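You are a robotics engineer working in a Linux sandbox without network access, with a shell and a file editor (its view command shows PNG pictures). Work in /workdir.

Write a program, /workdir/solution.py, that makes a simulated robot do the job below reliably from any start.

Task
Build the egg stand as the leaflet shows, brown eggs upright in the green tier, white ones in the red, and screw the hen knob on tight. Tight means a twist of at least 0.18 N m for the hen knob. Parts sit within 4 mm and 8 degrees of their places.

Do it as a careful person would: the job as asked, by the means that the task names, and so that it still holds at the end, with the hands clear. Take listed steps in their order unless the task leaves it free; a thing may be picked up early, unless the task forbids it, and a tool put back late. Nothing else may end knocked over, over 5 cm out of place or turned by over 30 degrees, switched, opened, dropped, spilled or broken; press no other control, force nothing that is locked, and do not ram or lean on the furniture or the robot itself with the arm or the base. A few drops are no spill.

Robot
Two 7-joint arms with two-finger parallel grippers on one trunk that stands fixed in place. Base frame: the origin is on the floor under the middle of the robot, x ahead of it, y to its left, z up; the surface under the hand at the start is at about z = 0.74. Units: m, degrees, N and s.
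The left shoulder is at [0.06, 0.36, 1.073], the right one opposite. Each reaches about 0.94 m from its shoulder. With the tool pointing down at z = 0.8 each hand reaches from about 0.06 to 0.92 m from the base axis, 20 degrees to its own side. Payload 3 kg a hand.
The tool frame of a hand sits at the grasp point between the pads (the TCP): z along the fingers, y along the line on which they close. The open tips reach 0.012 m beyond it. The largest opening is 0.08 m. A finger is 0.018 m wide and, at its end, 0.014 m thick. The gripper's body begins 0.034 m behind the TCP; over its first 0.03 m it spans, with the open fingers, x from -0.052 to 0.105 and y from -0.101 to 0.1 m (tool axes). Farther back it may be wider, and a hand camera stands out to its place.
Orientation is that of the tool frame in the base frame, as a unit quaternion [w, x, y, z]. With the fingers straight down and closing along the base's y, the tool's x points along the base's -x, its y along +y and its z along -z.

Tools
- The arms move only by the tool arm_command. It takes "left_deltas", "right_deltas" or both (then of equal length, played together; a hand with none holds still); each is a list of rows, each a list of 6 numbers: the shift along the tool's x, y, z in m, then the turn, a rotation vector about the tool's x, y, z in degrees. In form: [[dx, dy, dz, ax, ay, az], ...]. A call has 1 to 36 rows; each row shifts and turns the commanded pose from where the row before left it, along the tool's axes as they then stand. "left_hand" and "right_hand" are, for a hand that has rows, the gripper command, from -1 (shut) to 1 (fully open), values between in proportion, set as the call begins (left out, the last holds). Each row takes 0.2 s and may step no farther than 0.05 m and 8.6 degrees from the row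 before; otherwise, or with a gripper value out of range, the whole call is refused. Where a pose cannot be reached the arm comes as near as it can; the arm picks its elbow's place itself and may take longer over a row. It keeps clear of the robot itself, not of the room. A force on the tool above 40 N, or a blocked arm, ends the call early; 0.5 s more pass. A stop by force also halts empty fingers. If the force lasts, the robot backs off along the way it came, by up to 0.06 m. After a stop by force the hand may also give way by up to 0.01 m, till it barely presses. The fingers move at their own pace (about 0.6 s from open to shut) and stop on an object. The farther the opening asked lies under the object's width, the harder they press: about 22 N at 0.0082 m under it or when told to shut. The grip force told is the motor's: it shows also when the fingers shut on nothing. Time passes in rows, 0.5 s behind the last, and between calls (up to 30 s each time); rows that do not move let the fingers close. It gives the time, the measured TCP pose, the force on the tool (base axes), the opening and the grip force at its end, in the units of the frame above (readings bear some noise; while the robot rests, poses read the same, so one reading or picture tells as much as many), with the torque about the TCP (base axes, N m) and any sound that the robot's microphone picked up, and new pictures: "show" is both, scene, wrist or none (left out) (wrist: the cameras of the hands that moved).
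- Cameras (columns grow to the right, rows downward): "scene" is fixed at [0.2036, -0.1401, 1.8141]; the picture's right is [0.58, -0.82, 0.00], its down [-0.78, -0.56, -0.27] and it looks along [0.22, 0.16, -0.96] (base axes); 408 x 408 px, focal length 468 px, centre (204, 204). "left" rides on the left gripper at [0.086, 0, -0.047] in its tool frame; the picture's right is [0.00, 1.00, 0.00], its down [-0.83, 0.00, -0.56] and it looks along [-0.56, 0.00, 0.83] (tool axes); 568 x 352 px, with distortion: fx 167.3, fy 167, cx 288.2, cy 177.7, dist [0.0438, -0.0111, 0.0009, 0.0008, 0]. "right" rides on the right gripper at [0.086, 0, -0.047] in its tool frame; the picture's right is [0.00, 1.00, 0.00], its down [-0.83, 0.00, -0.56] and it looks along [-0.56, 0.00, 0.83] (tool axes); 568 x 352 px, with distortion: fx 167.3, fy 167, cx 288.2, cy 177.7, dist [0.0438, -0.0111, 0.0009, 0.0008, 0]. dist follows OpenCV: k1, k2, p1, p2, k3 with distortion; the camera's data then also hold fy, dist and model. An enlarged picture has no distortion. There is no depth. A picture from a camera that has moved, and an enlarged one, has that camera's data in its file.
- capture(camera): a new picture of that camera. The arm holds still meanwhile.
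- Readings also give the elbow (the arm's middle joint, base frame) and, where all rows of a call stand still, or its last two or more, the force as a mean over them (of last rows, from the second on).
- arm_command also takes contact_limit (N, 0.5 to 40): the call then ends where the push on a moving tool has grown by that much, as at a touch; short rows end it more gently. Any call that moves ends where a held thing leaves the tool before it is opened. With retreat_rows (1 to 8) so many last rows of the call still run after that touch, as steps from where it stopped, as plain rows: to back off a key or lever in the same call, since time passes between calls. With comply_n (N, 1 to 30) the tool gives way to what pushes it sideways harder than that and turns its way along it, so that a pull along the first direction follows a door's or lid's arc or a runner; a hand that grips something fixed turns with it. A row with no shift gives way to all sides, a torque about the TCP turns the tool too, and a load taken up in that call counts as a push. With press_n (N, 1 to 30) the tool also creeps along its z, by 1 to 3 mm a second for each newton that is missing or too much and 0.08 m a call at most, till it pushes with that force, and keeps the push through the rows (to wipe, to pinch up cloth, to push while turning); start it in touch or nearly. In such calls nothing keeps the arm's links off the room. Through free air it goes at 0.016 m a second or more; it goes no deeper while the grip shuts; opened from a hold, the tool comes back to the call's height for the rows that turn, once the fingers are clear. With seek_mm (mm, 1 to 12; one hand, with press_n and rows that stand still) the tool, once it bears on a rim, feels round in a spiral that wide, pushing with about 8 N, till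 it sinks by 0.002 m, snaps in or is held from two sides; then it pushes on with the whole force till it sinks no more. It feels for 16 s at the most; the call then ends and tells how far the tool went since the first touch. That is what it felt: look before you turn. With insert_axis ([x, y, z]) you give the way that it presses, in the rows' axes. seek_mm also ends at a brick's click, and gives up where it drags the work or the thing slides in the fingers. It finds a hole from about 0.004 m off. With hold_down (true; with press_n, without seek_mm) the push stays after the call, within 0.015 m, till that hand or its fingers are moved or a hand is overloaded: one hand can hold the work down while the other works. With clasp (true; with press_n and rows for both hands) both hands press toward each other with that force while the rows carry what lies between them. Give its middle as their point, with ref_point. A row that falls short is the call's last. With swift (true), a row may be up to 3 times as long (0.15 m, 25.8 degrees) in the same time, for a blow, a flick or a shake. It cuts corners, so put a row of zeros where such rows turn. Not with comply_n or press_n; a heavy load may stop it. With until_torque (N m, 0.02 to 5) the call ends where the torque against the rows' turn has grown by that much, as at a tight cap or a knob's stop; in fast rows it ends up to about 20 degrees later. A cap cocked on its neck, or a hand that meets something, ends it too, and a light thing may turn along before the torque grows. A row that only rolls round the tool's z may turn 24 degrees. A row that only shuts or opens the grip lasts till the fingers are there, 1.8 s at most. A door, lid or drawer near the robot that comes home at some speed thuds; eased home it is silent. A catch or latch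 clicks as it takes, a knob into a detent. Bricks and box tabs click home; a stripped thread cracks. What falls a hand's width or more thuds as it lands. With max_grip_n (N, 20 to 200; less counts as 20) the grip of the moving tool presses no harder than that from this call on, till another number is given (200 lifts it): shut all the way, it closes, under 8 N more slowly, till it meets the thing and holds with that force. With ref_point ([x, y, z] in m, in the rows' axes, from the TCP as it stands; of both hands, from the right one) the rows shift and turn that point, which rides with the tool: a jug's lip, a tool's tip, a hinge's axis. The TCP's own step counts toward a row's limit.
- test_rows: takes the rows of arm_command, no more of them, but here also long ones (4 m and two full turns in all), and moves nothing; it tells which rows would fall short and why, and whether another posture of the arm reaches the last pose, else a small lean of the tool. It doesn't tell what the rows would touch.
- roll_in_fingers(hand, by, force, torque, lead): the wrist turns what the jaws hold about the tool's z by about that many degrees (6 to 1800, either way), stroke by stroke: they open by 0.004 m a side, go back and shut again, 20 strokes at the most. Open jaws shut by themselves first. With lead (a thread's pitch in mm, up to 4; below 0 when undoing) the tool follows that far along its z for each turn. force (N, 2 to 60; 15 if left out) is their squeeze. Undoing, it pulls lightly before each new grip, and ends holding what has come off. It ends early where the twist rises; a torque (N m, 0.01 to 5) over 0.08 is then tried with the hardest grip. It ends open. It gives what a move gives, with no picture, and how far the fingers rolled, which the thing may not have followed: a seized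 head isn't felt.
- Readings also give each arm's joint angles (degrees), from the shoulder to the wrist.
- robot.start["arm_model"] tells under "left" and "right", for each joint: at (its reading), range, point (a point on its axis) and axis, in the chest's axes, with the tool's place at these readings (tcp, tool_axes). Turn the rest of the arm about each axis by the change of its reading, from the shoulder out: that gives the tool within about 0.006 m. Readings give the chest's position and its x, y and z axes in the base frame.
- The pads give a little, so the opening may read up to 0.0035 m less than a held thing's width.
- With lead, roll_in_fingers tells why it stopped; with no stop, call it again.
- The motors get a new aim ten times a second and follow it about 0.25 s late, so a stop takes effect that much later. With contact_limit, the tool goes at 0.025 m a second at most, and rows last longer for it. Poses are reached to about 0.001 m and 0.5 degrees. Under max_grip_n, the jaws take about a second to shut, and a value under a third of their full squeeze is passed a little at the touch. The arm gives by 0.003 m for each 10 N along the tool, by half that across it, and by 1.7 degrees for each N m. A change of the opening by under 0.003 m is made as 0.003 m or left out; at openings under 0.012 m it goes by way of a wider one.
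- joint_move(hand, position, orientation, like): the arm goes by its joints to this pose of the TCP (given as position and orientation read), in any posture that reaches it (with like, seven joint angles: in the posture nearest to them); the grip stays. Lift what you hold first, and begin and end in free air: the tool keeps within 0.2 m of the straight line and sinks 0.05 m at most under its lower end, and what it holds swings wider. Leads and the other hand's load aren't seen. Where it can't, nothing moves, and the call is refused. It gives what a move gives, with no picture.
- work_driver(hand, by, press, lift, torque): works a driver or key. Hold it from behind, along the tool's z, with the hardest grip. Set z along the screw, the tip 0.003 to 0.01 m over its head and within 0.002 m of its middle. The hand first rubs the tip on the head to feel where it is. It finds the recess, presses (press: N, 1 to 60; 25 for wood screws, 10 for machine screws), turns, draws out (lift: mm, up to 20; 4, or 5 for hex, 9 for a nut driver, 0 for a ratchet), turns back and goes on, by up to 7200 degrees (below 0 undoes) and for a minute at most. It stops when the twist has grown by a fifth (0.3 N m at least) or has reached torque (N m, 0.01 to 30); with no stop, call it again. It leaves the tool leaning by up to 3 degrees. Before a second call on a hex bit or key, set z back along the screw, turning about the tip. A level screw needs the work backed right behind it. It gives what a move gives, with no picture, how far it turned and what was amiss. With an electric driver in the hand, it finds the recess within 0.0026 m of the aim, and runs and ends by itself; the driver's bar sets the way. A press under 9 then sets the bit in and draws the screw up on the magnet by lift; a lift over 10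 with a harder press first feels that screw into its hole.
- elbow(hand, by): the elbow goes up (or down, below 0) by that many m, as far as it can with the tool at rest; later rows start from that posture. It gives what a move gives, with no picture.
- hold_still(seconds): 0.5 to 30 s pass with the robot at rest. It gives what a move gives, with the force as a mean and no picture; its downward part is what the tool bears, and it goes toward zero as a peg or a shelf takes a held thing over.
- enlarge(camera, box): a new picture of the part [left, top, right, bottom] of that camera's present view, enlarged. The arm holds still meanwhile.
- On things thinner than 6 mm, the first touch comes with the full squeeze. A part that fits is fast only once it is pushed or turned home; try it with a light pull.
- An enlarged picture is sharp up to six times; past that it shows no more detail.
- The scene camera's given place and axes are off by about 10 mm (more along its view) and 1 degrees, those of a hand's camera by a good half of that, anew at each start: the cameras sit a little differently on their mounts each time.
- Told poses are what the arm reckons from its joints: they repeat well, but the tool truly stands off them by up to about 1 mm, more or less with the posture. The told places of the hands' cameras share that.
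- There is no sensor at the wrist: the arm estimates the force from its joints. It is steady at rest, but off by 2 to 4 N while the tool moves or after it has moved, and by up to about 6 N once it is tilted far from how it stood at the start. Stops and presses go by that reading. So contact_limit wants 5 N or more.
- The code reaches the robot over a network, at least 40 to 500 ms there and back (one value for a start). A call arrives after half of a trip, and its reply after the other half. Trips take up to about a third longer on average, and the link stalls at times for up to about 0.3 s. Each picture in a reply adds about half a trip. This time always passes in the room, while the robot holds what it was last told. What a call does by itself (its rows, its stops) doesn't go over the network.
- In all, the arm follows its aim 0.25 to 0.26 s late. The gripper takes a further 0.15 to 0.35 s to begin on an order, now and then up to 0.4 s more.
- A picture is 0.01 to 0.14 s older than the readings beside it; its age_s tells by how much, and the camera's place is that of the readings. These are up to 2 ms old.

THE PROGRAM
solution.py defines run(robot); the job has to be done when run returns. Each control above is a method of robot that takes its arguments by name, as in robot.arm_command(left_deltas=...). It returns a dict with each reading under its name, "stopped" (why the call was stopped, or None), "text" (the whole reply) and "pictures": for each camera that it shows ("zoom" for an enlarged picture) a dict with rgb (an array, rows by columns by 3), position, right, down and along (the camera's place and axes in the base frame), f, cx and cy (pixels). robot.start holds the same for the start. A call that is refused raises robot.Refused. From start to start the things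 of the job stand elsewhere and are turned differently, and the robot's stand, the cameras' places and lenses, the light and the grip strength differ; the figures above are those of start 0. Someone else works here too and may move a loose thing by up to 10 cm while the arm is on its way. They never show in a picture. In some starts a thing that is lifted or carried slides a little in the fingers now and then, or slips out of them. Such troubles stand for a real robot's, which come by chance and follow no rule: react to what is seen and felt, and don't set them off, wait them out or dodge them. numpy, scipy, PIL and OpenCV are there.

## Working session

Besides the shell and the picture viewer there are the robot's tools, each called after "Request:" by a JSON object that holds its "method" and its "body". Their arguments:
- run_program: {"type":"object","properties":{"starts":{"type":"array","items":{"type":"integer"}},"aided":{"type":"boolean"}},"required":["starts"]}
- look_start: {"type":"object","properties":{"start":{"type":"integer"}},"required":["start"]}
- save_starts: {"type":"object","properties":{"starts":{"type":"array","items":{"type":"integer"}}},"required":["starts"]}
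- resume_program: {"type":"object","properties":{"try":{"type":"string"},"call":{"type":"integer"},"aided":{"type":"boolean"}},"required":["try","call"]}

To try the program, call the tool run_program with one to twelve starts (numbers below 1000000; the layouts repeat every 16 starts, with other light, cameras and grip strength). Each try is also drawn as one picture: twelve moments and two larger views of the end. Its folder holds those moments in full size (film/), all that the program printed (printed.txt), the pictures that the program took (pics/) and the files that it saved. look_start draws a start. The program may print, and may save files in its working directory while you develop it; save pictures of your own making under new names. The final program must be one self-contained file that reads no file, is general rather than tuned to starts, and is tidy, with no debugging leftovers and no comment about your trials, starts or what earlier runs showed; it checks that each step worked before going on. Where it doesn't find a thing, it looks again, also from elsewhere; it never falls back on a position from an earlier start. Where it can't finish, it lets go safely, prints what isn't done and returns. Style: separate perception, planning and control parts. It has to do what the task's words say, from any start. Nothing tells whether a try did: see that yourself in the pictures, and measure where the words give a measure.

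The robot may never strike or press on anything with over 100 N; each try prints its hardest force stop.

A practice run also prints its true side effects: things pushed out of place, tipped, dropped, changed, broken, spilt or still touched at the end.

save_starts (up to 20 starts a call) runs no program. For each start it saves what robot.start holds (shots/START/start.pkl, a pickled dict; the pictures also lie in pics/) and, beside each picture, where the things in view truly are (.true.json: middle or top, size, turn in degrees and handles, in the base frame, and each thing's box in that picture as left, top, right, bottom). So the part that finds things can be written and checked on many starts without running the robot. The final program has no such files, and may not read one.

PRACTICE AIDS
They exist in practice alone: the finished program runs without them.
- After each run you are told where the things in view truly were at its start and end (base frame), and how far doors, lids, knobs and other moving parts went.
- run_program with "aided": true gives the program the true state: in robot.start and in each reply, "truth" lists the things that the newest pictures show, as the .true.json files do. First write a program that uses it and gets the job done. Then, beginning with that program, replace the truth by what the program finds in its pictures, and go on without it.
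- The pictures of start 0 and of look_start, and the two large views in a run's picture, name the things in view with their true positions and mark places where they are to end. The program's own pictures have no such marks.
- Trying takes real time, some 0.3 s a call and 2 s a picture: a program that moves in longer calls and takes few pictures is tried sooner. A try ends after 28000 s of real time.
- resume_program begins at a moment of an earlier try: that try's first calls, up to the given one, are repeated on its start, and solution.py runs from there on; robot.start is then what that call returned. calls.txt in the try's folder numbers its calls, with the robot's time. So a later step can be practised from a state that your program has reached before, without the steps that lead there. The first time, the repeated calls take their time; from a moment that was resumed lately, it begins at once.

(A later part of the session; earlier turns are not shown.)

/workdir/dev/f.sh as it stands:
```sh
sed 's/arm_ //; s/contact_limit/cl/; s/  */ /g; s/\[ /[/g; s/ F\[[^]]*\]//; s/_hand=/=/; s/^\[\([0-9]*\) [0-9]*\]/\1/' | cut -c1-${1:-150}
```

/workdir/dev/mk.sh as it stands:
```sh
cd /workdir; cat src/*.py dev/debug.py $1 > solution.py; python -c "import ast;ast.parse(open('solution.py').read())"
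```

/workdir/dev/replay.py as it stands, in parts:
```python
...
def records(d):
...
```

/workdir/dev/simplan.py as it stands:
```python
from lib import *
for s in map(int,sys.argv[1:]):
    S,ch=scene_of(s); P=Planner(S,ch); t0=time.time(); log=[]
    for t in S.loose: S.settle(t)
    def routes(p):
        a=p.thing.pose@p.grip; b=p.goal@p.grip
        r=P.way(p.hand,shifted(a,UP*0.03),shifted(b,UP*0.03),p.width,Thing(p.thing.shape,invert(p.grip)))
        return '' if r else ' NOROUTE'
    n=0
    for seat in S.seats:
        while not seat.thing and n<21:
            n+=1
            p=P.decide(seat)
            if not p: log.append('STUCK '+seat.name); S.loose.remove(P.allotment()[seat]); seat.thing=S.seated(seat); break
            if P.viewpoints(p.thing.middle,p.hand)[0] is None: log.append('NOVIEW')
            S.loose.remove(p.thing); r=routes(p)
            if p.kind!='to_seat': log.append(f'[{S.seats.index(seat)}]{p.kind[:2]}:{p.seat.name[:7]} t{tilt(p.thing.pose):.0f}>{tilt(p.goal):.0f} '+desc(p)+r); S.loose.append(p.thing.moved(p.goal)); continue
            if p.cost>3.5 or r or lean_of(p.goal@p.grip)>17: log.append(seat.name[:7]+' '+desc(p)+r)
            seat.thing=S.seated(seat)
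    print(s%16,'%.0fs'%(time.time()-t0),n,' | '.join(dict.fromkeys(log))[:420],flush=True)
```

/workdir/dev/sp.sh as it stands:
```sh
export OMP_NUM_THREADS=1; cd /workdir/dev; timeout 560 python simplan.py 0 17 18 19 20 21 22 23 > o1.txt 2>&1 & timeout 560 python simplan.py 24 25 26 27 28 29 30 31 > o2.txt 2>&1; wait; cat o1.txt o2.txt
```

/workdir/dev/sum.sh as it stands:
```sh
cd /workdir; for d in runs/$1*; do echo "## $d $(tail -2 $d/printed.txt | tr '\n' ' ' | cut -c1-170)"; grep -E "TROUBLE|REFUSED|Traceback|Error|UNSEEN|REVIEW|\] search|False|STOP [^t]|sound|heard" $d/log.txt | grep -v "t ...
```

```bash
cd /workdir && bash dev/mk.sh && python -c "import ast;ast.parse(open('solution.py').read())" && timeout 500 bash dev/sp.sh | cut -c1-140 | grep -cE "STUCK|NOROUTE|NOVIEW|Error"
```

```text
0
```

Request:
{"method": "run_program", "body": {"starts": [80,83,85,86,94,95,90,84], "aided": true}}

```text
start 80: the program ran to its end; ended at 1238 s after 619 calls; force stops 0; side effects: none; picture: runs/024_start80/film.png
truly, at the start (base frame, m): egg stand foot middle [0.561, 0.136, 0.827], turned -111.0 degrees; short collar middle [0.35, 0.291, 0.758], turned 30.0 degrees; large egg tier middle [0.54, 0.4, 0.761], turned -45.0 degrees; breakfast egg middle [0.432, 0.13, 0.777], turned -3.0 degrees; breakfast egg middle [0.344, -0.182, 0.777], turned 35.0 degrees; breakfast egg middle [0.505, -0.115, 0.781], turned -90.0 degrees; breakfast egg middle [0.674, -0.102, 0.768], turned 100.0 degrees; long collar middle [0.53, 0.26, 0.769], turned -90.0 degrees; small egg tier middle [0.385, 0.4, 0.761], turned -90.0 degrees; breakfast egg middle [0.365, -0.115, 0.781], turned -90.0 degrees; breakfast egg middle [0.435, -0.078, 0.781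], turned -90.0 degrees; breakfast egg middle [0.622, 0.0, 0.777], turned 116.0 degrees; breakfast egg middle [0.575, -0.153, 0.781], turned -90.0 degrees; short collar middle [0.311, 0.02, 0.758], turned 175.0 degrees; hen knob middle [0.393, 0.022, 0.762], turned 180.0 degrees; egg stand leaflet middle [0.801, 0.197, 0.873], turned -92.0 degrees
truly, at the end (base frame, m): egg stand foot middle [0.561, 0.136, 0.827], turned -111.0 degrees; short collar middle [0.562, 0.136, 0.776], turned 9.0 degrees; large egg tier middle [0.562, 0.136, 0.797], turned -113.0 degrees; breakfast egg middle [0.621, 0.111, 0.808], turned -53.0 degrees; breakfast egg middle [0.537, 0.077, 0.809], turned 60.0 degrees; breakfast egg middle [0.503, 0.16, 0.809], turned -71.0 degrees; breakfast egg middle [0.586, 0.195, 0.808], turned 126.0 degrees; long collar middle [0.562, 0.136, 0.829], turned -66.0 degrees; small egg tier middle [0.561, 0.136, 0.861], turned 159.0 degrees; breakfast egg middle [0.583, 0.087, 0.872], turned -37.0 degrees; breakfast egg middle [0.512, 0.114, 0.872], turned -97.0 degrees; breakfast egg middle [0.611, 0.158, 0.872], turned 54.0 degrees; breakfast egg middle [0.54, 0.185, 0.872], turned -66.0 degrees; short collar middle [0.561, 0.136, 0.882], turned 124.0 degrees; hen knob middle [0.562, 0.135, 0.92], turned 130.0 degrees
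The egg stand is built and the hen knob is tight.
calls 619 clock 1238 real 1650 cpu 160

start 83: the program ran to its end; ended at 1181 s after 599 calls; force stops 0; side effects: none; picture: runs/024_start83/film.png
truly, at the start (base frame, m): egg stand foot middle [0.651, 0.182, 0.827], turned -5.0 degrees; short collar middle [0.448, 0.171, 0.755], turned 121.0 degrees; large egg tier middle [0.689, 0.505, 0.761], turned -45.0 degrees; breakfast egg middle [0.511, 0.066, 0.781], turned -90.0 degrees; breakfast egg middle [0.475, -0.093, 0.777], turned 164.0 degrees; breakfast egg middle [0.65, -0.01, 0.781], turned -90.0 degrees; breakfast egg middle [0.721, 0.027, 0.781], turned -90.0 degrees; long collar middle [0.803, 0.322, 0.754], turned 87.0 degrees; small egg tier middle [0.534, 0.506, 0.761], turned -90.0 degrees; breakfast egg middle [0.51, -0.009, 0.781], turned -90.0 degrees; breakfast egg middle [0.633, 0.312, 0.777], turned 19.0 degrees; breakfast egg middle [0.765, 0.172, 0.777], turned 99.0 degrees; breakfast egg middle [0.8, -0.043, 0.768], turned 176.0 degrees; short collar middle [0.559, 0.283, 0.758], turned -4.0 degrees; hen knob middle [0.522, 0.156, 0.762], turned -165.0 degrees; egg stand parts board middle [0.617, 0.265, 0.751], turned -90.0 degrees
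truly, at the end (base frame, m): egg stand foot middle [0.651, 0.182, 0.827], turned -5.0 degrees; short collar middle [0.65, 0.182, 0.776], turned 17.0 degrees; large egg tier middle [0.651, 0.182, 0.797], turned -96.0 degrees; breakfast egg middle [0.587, 0.189, 0.808], turned -36.0 degrees; breakfast egg middle [0.644, 0.119, 0.809], turned -171.0 degrees; breakfast egg middle [0.658, 0.246, 0.809], turned 33.0 degrees; breakfast egg middle [0.715, 0.175, 0.809], turned -30.0 degrees; long collar middle [0.651, 0.182, 0.829], turned -51.0 degrees; small egg tier middle [0.651, 0.182, 0.861], turned 173.0 degrees; breakfast egg middle [0.618, 0.225, 0.872], turned -82.0 degrees; breakfast egg middle [0.693, 0.216, 0.872], turned -22.0 degrees; breakfast egg middle [0.609, 0.149, 0.873], turned 75.0 degrees; breakfast egg middle [0.684, 0.14, 0.872], turned -140.0 degrees; short collar middle [0.652, 0.182, 0.882], turned -19.0 degrees; hen knob middle [0.651, 0.182, 0.92], turned 145.0 degrees
Trying again: the part is not where it was.
The egg stand is built and the hen knob is tight.
calls 599 clock 1181 real 1575 cpu 161

start 85: the program ran to its end; ended at 1305 s after 635 calls; force stops 0; side effects: none; picture: runs/024_start85/film.png
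truly, at the start (base frame, m): egg stand foot middle [0.591, 0.032, 0.827], turned -30.0 degrees; short collar middle [0.449, 0.003, 0.758], turned -162.0 degrees; large egg tier middle [0.64, 0.35, 0.761], turned -45.0 degrees; breakfast egg middle [0.465, -0.09, 0.781], turned -90.0 degrees; breakfast egg middle [0.535, -0.203, 0.781], turned -90.0 degrees; breakfast egg middle [0.431, -0.254, 0.777], turned -8.0 degrees; breakfast egg middle [0.809, -0.199, 0.759], turned 90.0 degrees; long collar middle [0.697, 0.161, 0.769], turned -20.0 degrees; small egg tier middle [0.485, 0.35, 0.761], turned -90.0 degrees; breakfast egg middle [0.465, -0.165, 0.781], turned -90.0 degrees; breakfast egg middle [0.535, -0.128, 0.781], turned -90.0 degrees; breakfast egg middle [0.719, 0.055, 0.777], turned -31.0 degrees; breakfast egg middle [0.675, -0.203, 0.781], turned -90.0 degrees; short collar middle [0.421, 0.129, 0.758], turned 167.0 degrees; hen knob middle [0.469, 0.099, 0.762], turned 78.0 degrees; egg stand parts board middle [0.57, 0.11, 0.751], turned -90.0 degrees
truly, at the end (base frame, m): egg stand foot middle [0.591, 0.032, 0.827], turned -30.0 degrees; short collar middle [0.592, 0.031, 0.776], turned -151.0 degrees; large egg tier middle [0.592, 0.032, 0.797], turned -121.0 degrees; breakfast egg middle [0.647, -0.001, 0.809], turned -82.0 degrees; breakfast egg middle [0.537, 0.065, 0.809], turned -77.0 degrees; breakfast egg middle [0.625, 0.087, 0.809], turned 121.0 degrees; breakfast egg middle [0.559, -0.023, 0.809], turned -7.0 degrees; long collar middle [0.591, 0.032, 0.829], turned -1.0 degrees; small egg tier middle [0.591, 0.032, 0.861], turned 150.0 degrees; breakfast egg middle [0.577, 0.084, 0.872], turned -75.0 degrees; breakfast egg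 middle [0.539, 0.018, 0.873], turned -144.0 degrees; breakfast egg middle [0.643, 0.046, 0.872], turned 75.0 degrees; breakfast egg middle [0.606, -0.02, 0.873], turned -55.0 degrees; short collar middle [0.591, 0.032, 0.882], turned -105.0 degrees; hen knob middle [0.591, 0.031, 0.92], turned 121.0 degrees
The egg stand is built and the hen knob is tight.
calls 635 clock 1305 real 1702 cpu 137

start 86: the program ran to its end; ended at 1419 s after 634 calls; force stops 0; side effects: none; picture: runs/024_start86/film.png
truly, at the start (base frame, m): egg stand foot middle [0.705, 0.191, 0.827], turned 155.0 degrees; short collar middle [0.468, 0.346, 0.758], turned 77.0 degrees; large egg tier middle [0.708, 0.451, 0.761], turned -97.0 degrees; breakfast egg middle [0.53, 0.136, 0.777], turned -178.0 degrees; breakfast egg middle [0.569, -0.057, 0.781], turned -92.0 degrees; breakfast egg middle [0.64, -0.022, 0.781], turned -92.0 degrees; breakfast egg middle [0.711, 0.013, 0.781], turned -92.0 degrees; long collar middle [0.798, 0.317, 0.754], turned 94.0 degrees; small egg tier middle [0.524, 0.587, 0.761], turned -72.0 degrees; breakfast egg middle [0.492, -0.085, 0.777], turned 32.0 degrees; breakfast egg middle [0.571, 0.018, 0.781], turned -92.0 degrees; breakfast egg middle [0.642, 0.053, 0.781], turned -92.0 degrees; breakfast egg middle [0.791, -0.028, 0.768], turned 30.0 degrees; short collar middle [0.56, 0.314, 0.758], turned -120.0 degrees; hen knob middle [0.52, 0.235, 0.762], turned 137.0 degrees; egg stand parts board middle [0.613, 0.254, 0.751], turned -92.0 degrees
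truly, at the end (base frame, m): egg stand foot middle [0.705, 0.191, 0.827], turned 155.0 degrees; short collar middle [0.705, 0.191, 0.882], turned 66.0 degrees; large egg tier middle [0.705, 0.191, 0.797], turned -117.0 degrees; breakfast egg middle [0.649, 0.22, 0.809], turned 81.0 degrees; breakfast egg middle [0.676, 0.134, 0.809], turned -65.0 degrees; breakfast egg middle [0.735, 0.248, 0.808], turned 33.0 degrees; breakfast egg middle [0.762, 0.162, 0.808], turned -117.0 degrees; long collar middle [0.705, 0.191, 0.829], turned 115.0 degrees; small egg tier middle [0.705, 0.191, 0.861], turned -116.0 degrees; breakfast egg middle [0.723, 0.14, 0.873], turned 73.0 degrees; breakfast egg middle [0.654, 0.174, 0.873], turned -45.0 degrees; breakfast egg middle [0.756, 0.208, 0.873], turned 177.0 degrees; breakfast egg middle [0.688, 0.242, 0.873], turned 7.0 degrees; short collar middle [0.705, 0.19, 0.776], turned -131.0 degrees; hen knob middle [0.705, 0.191, 0.92], turned 159.0 degrees
Trying again: the left hand was stopped: stopped in row 1 (left hand): the held thing left the tool; the commanded pose is now the measured one.
The egg stand is built and the hen knob is tight.
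calls 634 clock 1419 real 1844 cpu 163

start 94: the program ran to its end; ended at 1333 s after 552 calls; force stops 0; side effects: none; picture: runs/024_start94/film.png
truly, at the start (base frame, m): egg stand foot middle [0.56, 0.09, 0.827], turned -90.0 degrees; short collar middle [0.353, 0.084, 0.755], turned 125.0 degrees; large egg tier middle [0.608, 0.392, 0.761], turned -89.0 degrees; breakfast egg middle [0.666, -0.004, 0.777], turned 134.0 degrees; breakfast egg middle [0.485, -0.203, 0.781], turned -90.0 degrees; breakfast egg middle [0.555, -0.165, 0.781], turned -90.0 degrees; breakfast egg middle [0.625, -0.128, 0.781], turned -90.0 degrees; long collar middle [0.588, 0.226, 0.769], turned -70.0 degrees; small egg tier middle [0.435, 0.35, 0.761], turned -90.0 degrees; breakfast egg middle [0.4, -0.247, 0.777], turned -14.0 degrees; breakfast egg middle [0.485, -0.128, 0.781], turned -90.0 degrees; breakfast egg middle [0.428, -0.004, 0.777], turned -178.0 degrees; breakfast egg middle [0.708, -0.204, 0.768], turned -57.0 degrees; short collar middle [0.37, 0.223, 0.758], turned 76.0 degrees; hen knob middle [0.521, -0.011, 0.762], turned 10.0 degrees; egg stand parts board middle [0.52, 0.11, 0.751], turned -90.0 degrees
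truly, at the end (base frame, m): egg stand foot middle [0.561, 0.09, 0.827], turned -90.0 degrees; short collar middle [0.561, 0.09, 0.776], turned 26.0 degrees; large egg tier middle [0.561, 0.09, 0.797], turned 179.0 degrees; breakfast egg middle [0.625, 0.089, 0.808], turned 179.0 degrees; breakfast egg middle [0.559, 0.026, 0.809], turned -65.0 degrees; breakfast egg middle [0.562, 0.154, 0.808], turned -1.0 degrees; breakfast egg middle [0.497, 0.092, 0.808], turned -1.0 degrees; long collar middle [0.56, 0.09, 0.829], turned -24.0 degrees; small egg tier middle [0.561, 0.09, 0.861], turned -89.0 degrees; breakfast egg middle [0.6, 0.053, 0.873], turned 32.0 degrees; breakfast egg middle [0.523, 0.052, 0.873], turned -121.0 degrees; breakfast egg middle [0.598, 0.129, 0.872], turned -164.0 degrees; breakfast egg middle [0.522, 0.128, 0.872], turned 16.0 degrees; short collar middle [0.561, 0.09, 0.882], turned 61.0 degrees; hen knob middle [0.56, 0.09, 0.92], turned -59.0 degrees
The egg stand is built and the hen knob is tight.
calls 552 clock 1333 real 1748 cpu 119

start 95: the program ran to its end; ended at 1403 s after 581 calls; force stops 0; side effects: none; picture: runs/024_start95/film.png
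truly, at the start (base frame, m): egg stand foot middle [0.542, 0.295, 0.827], turned -89.0 degrees; short collar middle [0.362, 0.418, 0.758], turned 26.0 degrees; large egg tier middle [0.568, 0.555, 0.761], turned -44.0 degrees; breakfast egg middle [0.407, 0.239, 0.777], turned 53.0 degrees; breakfast egg middle [0.472, 0.001, 0.781], turned -89.0 degrees; breakfast egg middle [0.541, 0.04, 0.781], turned -89.0 degrees; breakfast egg middle [0.61, 0.078, 0.781], turned -89.0 degrees; long collar middle [0.639, 0.343, 0.769], turned 18.0 degrees; small egg tier middle [0.413, 0.553, 0.761], turned -89.0 degrees; breakfast egg middle [0.352, -0.035, 0.777], turned 169.0 degrees; breakfast egg middle [0.47, 0.076, 0.781], turned -89.0 degrees; breakfast egg middle [0.497, 0.185, 0.777], turned 39.0 degrees; breakfast egg middle [0.722, 0.02, 0.768], turned -75.0 degrees; short collar middle [0.44, 0.37, 0.758], turned -52.0 degrees; hen knob middle [0.607, 0.163, 0.762], turned 171.0 degrees; teal t-shirt middle [0.709, -0.239, 0.775], its own corners (two of the hem, then the upper outer ends) [[0.733, -0.299, 0.741], [0.686, -0.249, 0.741], [0.72, -0.133, 0.741], [0.748, -0.215, 0.741]], the middle of its top edge [0.73, -0.223, 0.817], 17% lying open
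truly, at the end (base frame, m): egg stand foot middle [0.542, 0.295, 0.827], turned -89.0 degrees; short collar middle [0.542, 0.295, 0.882], turned -47.0 degrees; large egg tier middle [0.543, 0.295, 0.797], turned -89.0 degrees; breakfast egg middle [0.606, 0.296, 0.809], turned -4.0 degrees; breakfast egg middle [0.543, 0.231, 0.809], turned -63.0 degrees; breakfast egg middle [0.542, 0.359, 0.808], turned 60.0 degrees; breakfast egg middle [0.479, 0.295, 0.809], turned -18.0 degrees; long collar middle [0.542, 0.295, 0.829], turned -86.0 degrees; small egg tier middle [0.542, 0.295, 0.861], turned -180.0 degrees; breakfast egg middle [0.58, 0.257, 0.873], turned -146.0 degrees; breakfast egg middle [0.58, 0.334, 0.872], turned -105.0 degrees; breakfast egg middle [0.504, 0.257, 0.873], turned 82.0 degrees; breakfast egg middle [0.504, 0.334, 0.872], turned -135.0 degrees; short collar middle [0.542, 0.294, 0.776], turned -110.0 degrees; hen knob middle [0.542, 0.295, 0.92], turned -9.0 degrees
Trying again: the part is not where it was.
The egg stand is built and the hen knob is tight.
calls 581 clock 1403 real 1736 cpu 139

start 90: the program ran to its end; ended at 1161 s after 622 calls; force stops 0; side effects: none; picture: runs/024_start90/film.png
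truly, at the start (base frame, m): egg stand foot middle [0.587, 0.137, 0.827], turned -108.0 degrees; short collar middle [0.418, 0.197, 0.758], turned -59.0 degrees; large egg tier middle [0.64, 0.45, 0.761], turned -45.0 degrees; breakfast egg middle [0.465, 0.01, 0.781], turned -90.0 degrees; breakfast egg middle [0.434, -0.147, 0.777], turned -80.0 degrees; breakfast egg middle [0.605, -0.065, 0.781], turned -90.0 degrees; breakfast egg middle [0.768, -0.085, 0.768], turned -9.0 degrees; long collar middle [0.721, 0.265, 0.769], turned 45.0 degrees; small egg tier middle [0.485, 0.45, 0.761], turned -90.0 degrees; breakfast egg middle [0.465, -0.065, 0.781], turned -90.0 degrees; breakfast egg middle [0.535, -0.028, 0.781], turned -90.0 degrees; breakfast egg middle [0.605, 0.01, 0.781], turned -90.0 degrees; breakfast egg middle [0.675, -0.103, 0.781], turned -90.0 degrees; short collar middle [0.419, 0.256, 0.758], turned -42.0 degrees; hen knob middle [0.452, 0.082, 0.762], turned -85.0 degrees; egg stand parts board middle [0.57, 0.21, 0.751], turned -90.0 degrees
truly, at the end (base frame, m): egg stand foot middle [0.588, 0.137, 0.827], turned -109.0 degrees; short collar middle [0.589, 0.137, 0.776], turned -78.0 degrees; large egg tier middle [0.588, 0.137, 0.797], turned -110.0 degrees; breakfast egg middle [0.648, 0.115, 0.809], turned -57.0 degrees; breakfast egg middle [0.566, 0.077, 0.809], turned -52.0 degrees; breakfast egg middle [0.528, 0.159, 0.809], turned -60.0 degrees; breakfast egg middle [0.61, 0.197, 0.809], turned 33.0 degrees; long collar middle [0.588, 0.137, 0.829], turned -103.0 degrees; small egg tier middle [0.588, 0.137, 0.861], turned 159.0 degrees; breakfast egg middle [0.566, 0.186, 0.872], turned -66.0 degrees; breakfast egg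 middle [0.539, 0.115, 0.872], turned -96.0 degrees; breakfast egg middle [0.638, 0.159, 0.873], turned -107.0 degrees; breakfast egg middle [0.61, 0.088, 0.873], turned -71.0 degrees; short collar middle [0.589, 0.136, 0.882], turned -63.0 degrees; hen knob middle [0.588, 0.136, 0.92], turned 120.0 degrees
Trying again: the left hand was stopped: stopped in row 5 (left hand): the held thing left the tool; the commanded pose is now the measured one.
Trying again: the part is not where it was.
The egg stand is built and the hen knob is tight.
calls 622 clock 1161 real 1528 cpu 122

start 84: the program ran to its end; ended at 1730 s after 744 calls; force stops 0; side effects: none; picture: runs/024_start84/film.png
truly, at the start (base frame, m): egg stand foot middle [0.482, 0.145, 0.827], turned 138.0 degrees; short collar middle [0.301, 0.298, 0.754], turned -74.0 degrees; large egg tier middle [0.54, 0.4, 0.761], turned -45.0 degrees; breakfast egg middle [0.365, -0.04, 0.781], turned -90.0 degrees; breakfast egg middle [0.435, -0.153, 0.781], turned -90.0 degrees; breakfast egg middle [0.343, 0.047, 0.777], turned 10.0 degrees; breakfast egg middle [0.692, -0.059, 0.76], turned -103.0 degrees; long collar middle [0.664, -0.004, 0.754], turned -84.0 degrees; small egg tier middle [0.385, 0.4, 0.761], turned -90.0 degrees; breakfast egg middle [0.365, -0.115, 0.781], turned -90.0 degrees; breakfast egg middle [0.435, -0.078, 0.781], turned -90.0 degrees; breakfast egg middle [0.616, 0.059, 0.777], turned 4.0 degrees; breakfast egg middle [0.65, -0.159, 0.768], turned 91.0 degrees; short collar middle [0.329, 0.22, 0.758], turned 85.0 degrees; hen knob middle [0.442, -0.023, 0.762], turned -110.0 degrees; egg stand parts board middle [0.47, 0.16, 0.751], turned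 -90.0 degrees
truly, at the end (base frame, m): egg stand foot middle [0.482, 0.145, 0.827], turned 137.0 degrees; short collar middle [0.482, 0.146, 0.776], turned -84.0 degrees; large egg tier middle [0.483, 0.145, 0.797], turned -41.0 degrees; breakfast egg middle [0.435, 0.187, 0.809], turned -68.0 degrees; breakfast egg middle [0.44, 0.097, 0.809], turned -37.0 degrees; breakfast egg middle [0.531, 0.103, 0.808], turned -101.0 degrees; breakfast egg middle [0.525, 0.193, 0.809], turned -124.0 degrees; long collar middle [0.483, 0.145, 0.829], turned -72.0 degrees; small egg tier middle [0.483, 0.145, 0.861], turned -132.0 degrees; breakfast egg middle [0.429, 0.142, 0.873], turned -30.0 degrees; breakfast egg middle [0.485, 0.091, 0.872], turned -87.0 degrees; breakfast egg middle [0.537, 0.147, 0.873], turned 22.0 degrees; breakfast egg middle [0.48, 0.199, 0.872], turned 153.0 degrees; short collar middle [0.483, 0.145, 0.882], turned 117.0 degrees; hen knob middle [0.482, 0.145, 0.92], turned -60.0 degrees
The egg stand is built and the hen knob is tight.
calls 744 clock 1730 real 2153 cpu 267
```

```bash
cd /workdir; bash dev/sum.sh 024 150 12; cat > dev/final.py <<'E'
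import sys; sys.path.insert(0,'/workdir/dev')
import glob,numpy as np, replay as RP
for d in sorted(glob.glob(f'/workdir/runs/{sys.argv[1]}*')):
    T=[]
    for name,kw,r in RP.records(d):
        for t in (r.get('truth') or []) if isinstance(r,dict) else []:
            if 'centre' in t and t['centre'][2]>0.79 and any(w in t['name'] for w in('breakfast','tier','hen')):
                T=[u for u in T if np.linalg.norm(np.array(u['centre'])-t['centre'])>0.008]+[t]
    foot=np.array([t for t in T if 'hen' in t['name']][-1]['centre'])
    T=[t for t in T if np.linalg.norm((t['centre']-foot)[:2])<0.07 and (t['centre'][2]<0.877 or 'hen' in t['name'])]
    print(d[-11:],[(t['name'][:5],int(t['centre'][2]*1000),t['tilt']) for t in T if t['tilt']>2],len(T))
E
python dev/final.py 024
```

```text
## runs/024_start80 The egg stand is built and the hen knob is tight. calls 619 clock 1238 real 1650 cpu 160 
34 search
383 in hand UNSEEN shift[0. 0. 0.] turn0.0 egg:w [582 87 914] t0.3 s0.85 ERR[-2.8 4.7 0.3] tt4
397 seated? white egg False off[0.7 1. -0.6] egg:w [583 87 874] t7.5 s0.84 ERR[-1. -0.6 0.6] tt8
397 REVIEW white egg
403 seated? white egg False off[0.4 1. -0.4] egg:w [583 87 874] t7.3 s0.88 ERR[-1.3 -0.6 0.8] tt8
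403 reviewed False
474 search
497 search
539 stroke False [-0.8 1.4 -0.2]
547 stroke False [-0.2 0.1 0. ]
555 stroke False [0. 0.7 0.1]
559 stroke False [-0.1 0.1 0.1]
[608 1223] released twist 0.30
## runs/024_start83 The egg stand is built and the hen knob is tight. calls 599 clock 1181 real 1575 cpu 161 
35 search
113 r right=0.12 [649.2 178.8 878.5] w45.2 Tz0.06 heard: thud
263 search
298 confirm False red_tier:r [534 506 761] t0.0 s0.86 ERR[-8.4 59.7 -0.3] tt0 dyaw7.5
298 !!! TROUBLE the part is not where it was
497 search
541 stroke False [-0.2 -0. -0. ]
545 stroke False [-0.4 -0.4 -0.3]
549 stroke False [0.4 -0.3 0.4]
553 stroke False [-0.1 -1. 2.1]
561 stroke False [-0.2 0. 0.3]
565 stroke False [-0.1 0.1 0. ]
[590 1169] released twist 0.37
## runs/024_start84 The egg stand is built and the hen knob is tight. calls 744 clock 1730 real 2153 cpu 267 
35 search
132 search
159 search
204 r right=0.12 [483.6 144.2 879.4] w45.0 Tz-0.03 heard: thud
439 in hand UNSEEN shift[0. 0. 0.] turn0.0 egg:w [536 147 913] t0.1 s0.89 ERR[0.2 -0.7 0.2] tt4
539 REVIEW upper short collar
545 reviewed False
545 search
611 search
649 seated? white egg False off[0.2 -0.5 -0. ] egg:w [536 149 874] t5.6 s0.68 ERR[-0.6 0.5 1.1] tt3
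649 REVIEW white egg
669 stroke False [0.1 0.2 -0.2]
[734 1714] released twist 0.32
## runs/024_start85 The egg stand is built and the hen knob is tight. calls 635 clock 1305 real 1702 cpu 137 
35 search
492 search
516 search
559 stroke False [0.2 -0. -0.1]
563 stroke False [0.2 -0. 0.4]
567 stroke False [0.4 0.6 -0.2]
571 stroke False [-0.1 0.4 -0.2]
575 stroke False [0. -0.6 0.5]
587 stroke False [0. -0.2 0.1]
595 stroke False [-0.2 0.4 0.1]
599 stroke False [-0.6 -0.4 -0.3]
603 stroke False [0.2 -0.1 0.2]
[624 1289] released twist 0.31
## runs/024_start86 The egg stand is built and the hen knob is tight. calls 634 clock 1419 real 1844 cpu 163 
34 search
79 l left=0.12 [704.8 191.4 876.2] w44.6 Tz0.05 heard: thud
248 l [722.8 400.7 800.1] w0.0 Tz-0.14 STOP the held thing left the tool; the commanded pose is now the measured 
248 !!! TROUBLE the left hand was stopped: stopped in row 1 (left hand): the held thing left the tool; the commanded pose is now the measured one
254 REVIEW long collar
258 reviewed False
258 search
396 seated? white egg False off[0.1 -0.6 -0.1] egg:w [687 242 874] t5.8 s0.84 ERR[-0.1 -0.2 0.5] tt5
396 REVIEW white egg
428 seated? white egg False off[0.3 -0.2 -0.4] egg:w [723 140 873] t6.1 s0.75 ERR[0.3 0.4 0.3] tt4
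428 REVIEW white egg
436 seated? white egg False off[-0.1 -0.2 0.2] egg:w [723 140 874] t6.2 s0.81 ERR[-0.1 0.4 0.8] tt4
[616 1386] released twist 0.30
## runs/024_start90 The egg stand is built and the hen knob is tight. calls 622 clock 1161 real 1528 cpu 122 
35 search
107 r right=0.12 [587.9 137.8 876.2] w44.8 Tz0.16 heard: thud
253 l [720.6 265.5 943.6] w12.9 Tz0.07 STOP the held thing left the tool; the commanded pose is now the measured heard: thud
253 !!! TROUBLE the left hand was stopped: stopped in row 5 (left hand): the held thing left the tool; the commanded pose is now the measured one
261 REVIEW long collar
265 reviewed False
265 search
295 confirm False long_collar:b [687 419 771] t0.0 s0.78 ERR[10.3 90.2 1.5] tt180
295 !!! TROUBLE the part is not where it was
504 search
551 stroke False [-3.2 -1.1 0.2]
563 stroke False [0.5 0.9 0.1]
[612 1146] released twist 0.32
## runs/024_start94 The egg stand is built and the hen knob is tight. calls 552 clock 1333 real 1748 cpu 119 
33 search
94 search
470 stroke False [-2.9 -1.5 0.3]
478 stroke False [-0.2 0.4 0.3]
482 stroke False [1.6 0.4 -1. ]
494 stroke False [-0.1 -0.1 -0. ]
498 stroke False [-0.4 0.5 0.1]
506 stroke False [-0. 0.2 -0. ]
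510 stroke False [0. -0.3 0.4]
514 stroke False [-0. 0.1 -0.2]
518 stroke False [1.9 -0.5 0. ]
522 stroke False [-2.4 1. 0.6]
[543 1316] released twist 0.41
## runs/024_start95 The egg stand is built and the hen knob is tight. calls 581 clock 1403 real 1736 cpu 139 
33 search
415 confirm False hen:w [607 163 762] t89.3 s0.79 ERR[-17.1 -49.3 0.3] tt89
415 !!! TROUBLE the part is not where it was
442 search
465 search
507 stroke False [2. -2.6 0.1]
511 stroke False [-0.2 -0.3 0.1]
515 stroke False [-0. -0.1 0. ]
519 stroke False [0.2 0.5 -0.1]
523 stroke False [-0.1 -0.2 -0.2]
531 stroke False [1.1 -0.3 0. ]
535 stroke False [-1. 0.7 0.1]
[572 1388] released twist 0.27
024_start80 [] 17
024_start83 [] 16
024_start84 [('break', 809, 3)] 16
024_start85 [('break', 846, 3)] 16
024_start86 [('break', 873, 4), ('break', 873, 3)] 16
024_start90 [] 16
024_start94 [] 16
024_start95 [] 16
```

View /workdir/runs/024_start90/film.png

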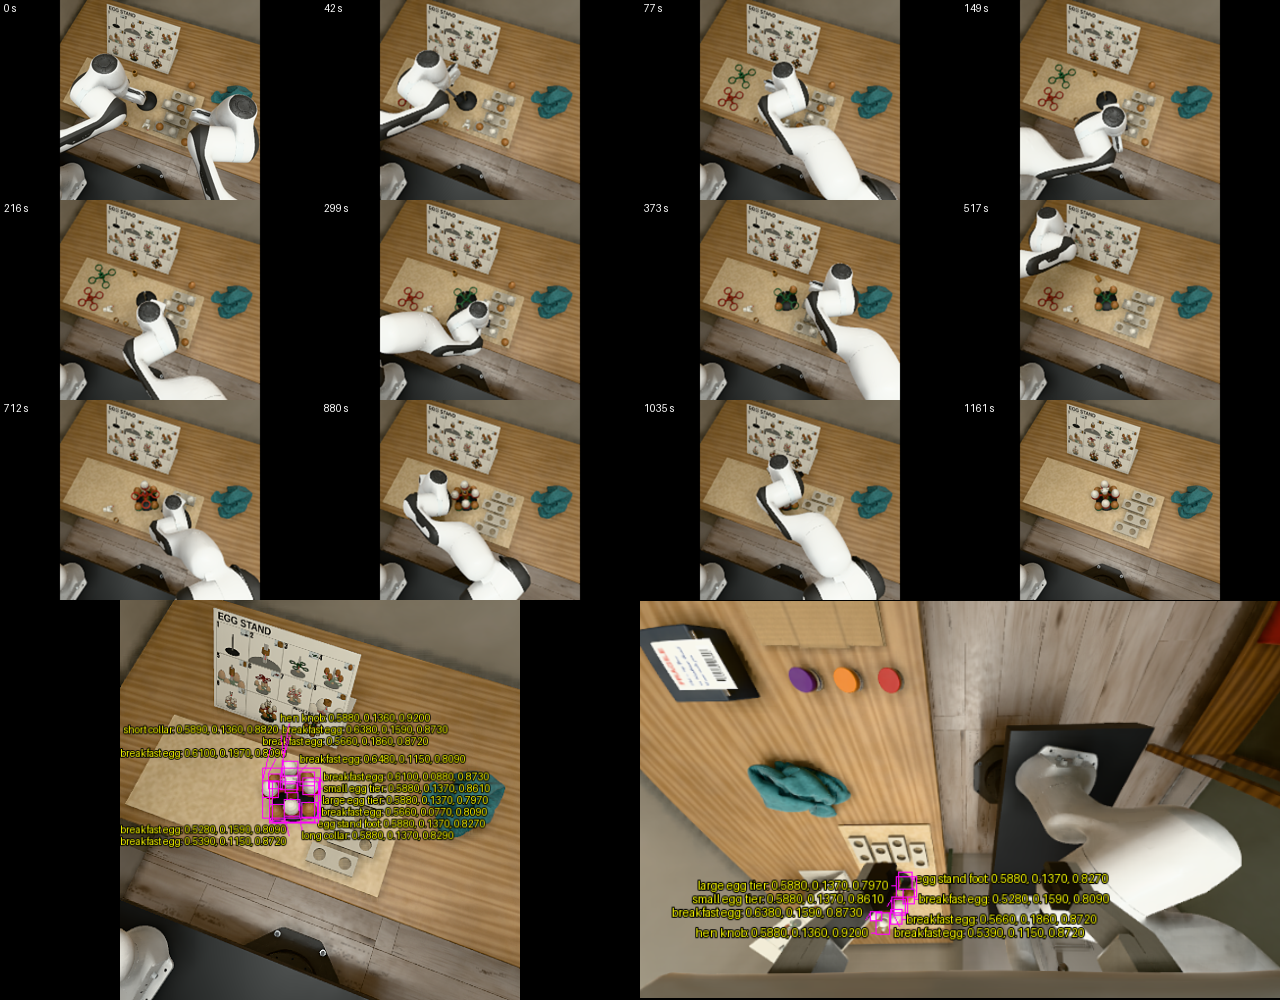

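```bash
cd /workdir; for s in 80 85 84; do echo "#### $s"; grep -E "search|missing|decide|anew|ADVANCE (hen|upper)|in hand.*hen" runs/024_start$s/log.txt | grep -vE "to_seat.*(egg|tier|long_c)" | bash dev/f.sh 175 | head -34; done
```

```text
#### 80
34 search
87 missing 0 []
87 decide(3s) to_seat r c1.4 w29/45 L0>0 short_collar:b [349.5 291.2 758.4] t0 -> [560.3 135.7 862.2]
92 anew(1s) to_seat r c1.4 w29/45 L0>0 short_collar:b [349.2 290.9 758.4] t0 -> [560.3 135.7 862.2] | short_collar:b [349 291 758] t0.0 s0.74 ERR[-0.8 -0.1 0.4] tt0
432 === ADVANCE upper short collar
432 decide(1s) to_seat r c1.6 w29/45 L8>8 short_collar:b [311. 19.2 758.4] t0 -> [560.5 136.2 874.2]
436 anew(1s) to_seat r c1.6 w29/45 L8>8 short_collar:b [311.4 19.5 758.4] t0 -> [560.5 136.2 874.2] | short_collar:b [311 19 758] t0.0 s0.78 ERR[0.4 -0.5 0.4] tt0
455 === ADVANCE hen knob
455 decide(2s) aside r c4.0 w40/56 L18>18 hen:w [394. 21.7 763.1] t89 -> [316.8 268.9 762.7]
459 anew(2s) aside r c4.0 w40/56 L18>18 hen:w [392.6 21.5 763. ] t89 -> [316.8 268.9 762.7] | hen:w [393 21 763] t88.9 s0.77 ERR[-0.4 -0.5 1. ] tt89
470 in hand shift[-0.7 -0. -0.7] turn1.2 hen:w [347 269 803] t90.2 s0.51 ERR[-0.2 -0.4 1.5] tt90
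474 === ADVANCE hen knob
474 search
480 missing 0 []
480 decide(1s) aside r c3.7 w40/56 L32>57 hen:w [346.4 270.1 763.1] t89 -> [346.4 269.2 749.4]
484 anew(1s) aside r c3.7 w40/56 L33>57 hen:w [345.5 270. 763.1] t90 -> [346.4 269.2 749.4] | hen:w [346 270 763] t89.5 s0.80 ERR[-0.5 0. 1.1] tt89
493 in hand shift[-0.4 -0. 0.8] turn0.7 hen:w [347 269 818] t0.7 s0.61 ERR[-0.4 -0.9 0.7] tt3
497 === ADVANCE hen knob
497 search
503 missing 0 []
503 decide(0s) to_seat r c0.4 w26/42 L0>0 hen:w [346.9 268.3 778.7] t0 -> [560.5 136. 892.2]
507 anew(0s) to_seat r c0.4 w26/42 L0>0 hen:w [347.1 267.9 778.7] t0 -> [560.5 136. 892.2] | hen:w [347 268 779] t0.0 s0.79 ERR[-0.9 -0.1 0.7] tt0
516 in hand shift[0.4 0.2 -0.6] turn0.5 hen:w [561 135 949] t0.3 s0.67 ERR[-0.1 -0.8 0.5] tt0
#### 85
35 search
71 missing 0 ['egg:w 0.69', 'short_collar:b 0.69', 'egg:b 0.65', 'egg:w 0.69']
71 decide(4s) to_seat l c1.4 w29/45 L0>0 short_collar:b [448.1 2.2 759. ] t0 -> [591.3 31.7 862.3]
76 anew(1s) to_seat l c1.4 w29/45 L0>0 short_collar:b [449.4 3.3 759. ] t0 -> [591.3 31.7 862.3] | short_collar:b [449 3 759] t0.0 s0.83 ERR[0.4 0.3 1. ] tt0
175 decide(3s) aside r c3.7 w42/58 L4>20 egg:b [807.9 -198.8 761.9] t106 -> [517.6 192.8 771.2]
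179 anew(3s) aside r c3.8 w42/58 L7>20 egg:b [808.2 -199.6 761.9] t103 -> [468.7 205.9 771.2] | egg:b [808 -200 762] t103.4 s0.75 ERR[-0.8 -0.6 2.9] tt105
199 anew(0s) None | egg:b [505 210 771] t104.2 s0.82 ERR[0.3 0.1 2.9] tt105
199 decide(3s) aside l c3.1 w42/58 L14>0 egg:b [505.3 210.1 770.9] t104 -> [626.1 308.1 771.2]
203 anew(3s) aside l c3.1 w42/58 L14>0 egg:b [505.5 210.2 770.9] t104 -> [626.1 308.1 771.2] | egg:b [505 210 771] t103.8 s0.83 ERR[0.5 0.2 2.9] tt105
222 anew(0s) None | egg:b [640 276 771] t103.1 s0.74 ERR[0.9 0.2 2.9] tt105
222 decide(3s) aside l c2.9 w42/58 L13>0 egg:b [639.9 276.2 770.9] t103 -> [639.1 295.6 771.2]
226 anew(3s) aside l c6.5 w42/58 L58>45 egg:b [640.1 275.9 770.9] t103 -> [639.6 429.4 750. ] | egg:b [640 276 771] t102.6 s0.74 ERR[1.1 -0.1 2.9] tt105
449 === ADVANCE upper short collar
449 decide(0s) to_seat r c1.6 w29/45 L0>0 short_collar:b [421.4 129.5 758.8] t0 -> [590.7 31.5 874.3]
455 anew(0s) to_seat r c1.6 w29/45 L0>0 short_collar:b [421. 129.1 759.3] t0 -> [590.7 31.5 874.3] | short_collar:b [421 129 759] t0.0 s0.84 ERR[0. 0.1 1.3] tt0
474 === ADVANCE hen knob
474 decide(2s) aside r c4.0 w40/56 L21>21 hen:w [467.6 100. 763.7] t89 -> [430.8 261.5 763.3]
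478 anew(1s) aside r c4.0 w40/56 L21>21 hen:w [468.9 98.6 763.7] t89 -> [430.8 261.5 763.3] | hen:w [469 99 764] t89.4 s0.82 ERR[-0.1 -0.4 1.7] tt89
488 in hand shift[-0.7 -0.1 0. ] turn0.3 hen:w [444 237 803] t90.0 s0.55 ERR[-1.9 0.5 1. ] tt90
492 === ADVANCE hen knob
492 search
498 missing 0 []
498 decide(1s) aside r c3.6 w40/56 L32>57 hen:w [447.2 235.8 763.7] t89 -> [447. 235.7 750. ]
502 anew(1s) aside r c3.6 w40/56 L32>57 hen:w [447.5 236.1 763.7] t89 -> [447. 235.7 750. ] | hen:w [448 236 764] t89.1 s0.76 ERR[-0.5 0.1 1.7] tt89
512 in hand shift[-0. -0.1 0.5] turn0.2 hen:w [448 235 819] t0.2 s0.50 ERR[-1.5 -0.8 -0.7] tt5
516 === ADVANCE hen knob
516 search
522 missing 0 ['hen:w 0.66']
522 decide(0s) to_seat r c0.4 w26/42 L0>0 hen:w [448.5 232.5 779.3] t0 -> [591.3 32.3 892.3]
526 anew(0s) to_seat r c0.4 w26/42 L0>0 hen:w [448.5 232.8 779.3] t0 -> [591.3 32.3 892.3] | hen:w [449 233 779] t0.0 s0.79 ERR[-0.5 -0.2 1.3] tt0
535 in hand shift[-0.6 -0.2 -0.4] turn0.5 hen:w [591 32 948] t0.3 s0.66 ERR[-0.6 0.3 0.6] tt1
#### 84
35 search
114 missing 0 ['short_collar:b 0.68']
114 decide(7s) aside l c1.8 w42/58 L1>0 egg:w [434.7 -77.3 781.6] t1 -> [362.9 -192. 749.7]
118 anew(2s) aside l c1.3 w42/58 L1>0 egg:w [435.7 -76.8 782.1] t1 -> [362.9 -192. 749.7] | egg:w [436 -77 782] t1.0 s0.85 ERR[0.7 1.2 1.1] tt0
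132 search
138 missing 0 ['short_collar:b 0.68']
138 decide(4s) shove l c1.1 w0/0 L0>0 hen:w [443.2 -22.9 763.2] t89 -> [460.2 5.2 762.9]
144 anew(0s) shove l c1.0 w0/0 L0>0 hen:w [442.7 -23.9 763.2] t90 -> [459.7 4.2 763.2] | hen:w [443 -24 763] t89.8 s0.80 ERR[0.7 -0.9 1.2] tt89
153 decide(2s) aside r c5.1 w40/56 L2>6 hen:w [435.4 7.1 763.2] t90 -> [366.1 262.3 763. ]
159 search
163 missing 0 ['short_collar:b 0.68']
163 decide(2s) aside l c5.9 w26/42 L5>0 hen:w [437.3 -2.2 763.2] t89 -> [563.7 500.1 763. ]
172 anew(1s) aside r c6.1 w26/35 L7>0 hen:w [437. -1.8 763.2] t89 -> [366.1 262.3 763. ] | hen:w [437 -2 763] t89.3 s0.81 ERR[-0. 1.2 1.2] tt89
182 in hand shift[-0.5 -0.2 -0.1] turn2.1 hen:w [382 288 803] t90.5 s0.65 ERR[0.3 -0.1 0.6] tt90
186 decide(2s) to_seat r c3.0 w29/45 L15>16 short_collar:b [301.3 297.4 754.6] t27 -> [482.4 145.1 862.2]
192 anew(1s) to_seat r c2.5 w29/45 L15>16 short_collar:b [301.2 297.5 755.6] t27 -> [482.4 145.1 862.2] | short_collar:b [301 298 756] t27.2 s0.68 ERR[0.2 -0.5 1.6] tt27
288 decide(3s) aside l c5.0 w56/72 L15>15 egg:b [692.5 -57.5 759.5] t87 -> [586.2 294.1 770.9]
293 anew(3s) aside l c4.5 w56/72 L15>15 egg:b [691.6 -57.3 762. ] t87 -> [586.2 294.1 770.9] | egg:b [692 -57 762] t86.7 s0.79 ERR[-0.4 1.7 2. ] tt86
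357 decide(3s) aside l c4.0 w29/45 L0>0 long_collar:b [663.8 -2.5 755.2] t90 -> [586.1 404.3 764.1]
361 anew(3s) aside l c4.0 w29/45 L0>0 long_collar:b [664.3 -3.4 755.2] t90 -> [586.1 404.3 764.1] | long_collar:b [664 -3 755] t89.8 s0.83 ERR[0.3 0.6 1.2] tt90
533 === ADVANCE upper short collar
533 decide(0s) to_seat l c2.8 w29/45 L50>8 short_collar:b [269.2 -51.3 754.1] t58 -> [482. 145.8 874.2]
539 === ADVANCE upper short collar
545 search
561 missing 0 []
561 decide(0s) to_seat r c1.6 w29/45 L0>0 short_collar:b [329.7 219.9 758.7] t0 -> [482. 145.8 874.2]
568 anew(0s) to_seat r c1.6 w29/45 L0>0 short_collar:b [329.3 220.6 758.7] t0 -> [482. 145.8 874.2] | short_collar:b [329 221 759] t0.0 s0.77 ERR[0.3 0.6 0.7] tt0
589 === ADVANCE hen knob
589 decide(1s) aside l c4.1 w40/56 L31>57 hen:w [380. 289.4 763.6] t88 -> [361.1 306.1 749.7]
596 anew(1s) aside l c4.1 w40/56 L32>57 hen:w [380.3 288.9 763.3] t89 -> [361.1 306.1 749.7] | hen:w [380 289 763] t89.2 s0.78 ERR[0.3 -0.1 1.3] tt89
607 in hand shift[-3.3 -0.1 2.8] turn0.5 hen:w [360 306 815] t0.3 s0.65 ERR[-0.6 1. -2.3] tt2
611 === ADVANCE hen knob
611 search
621 missing 0 []
```

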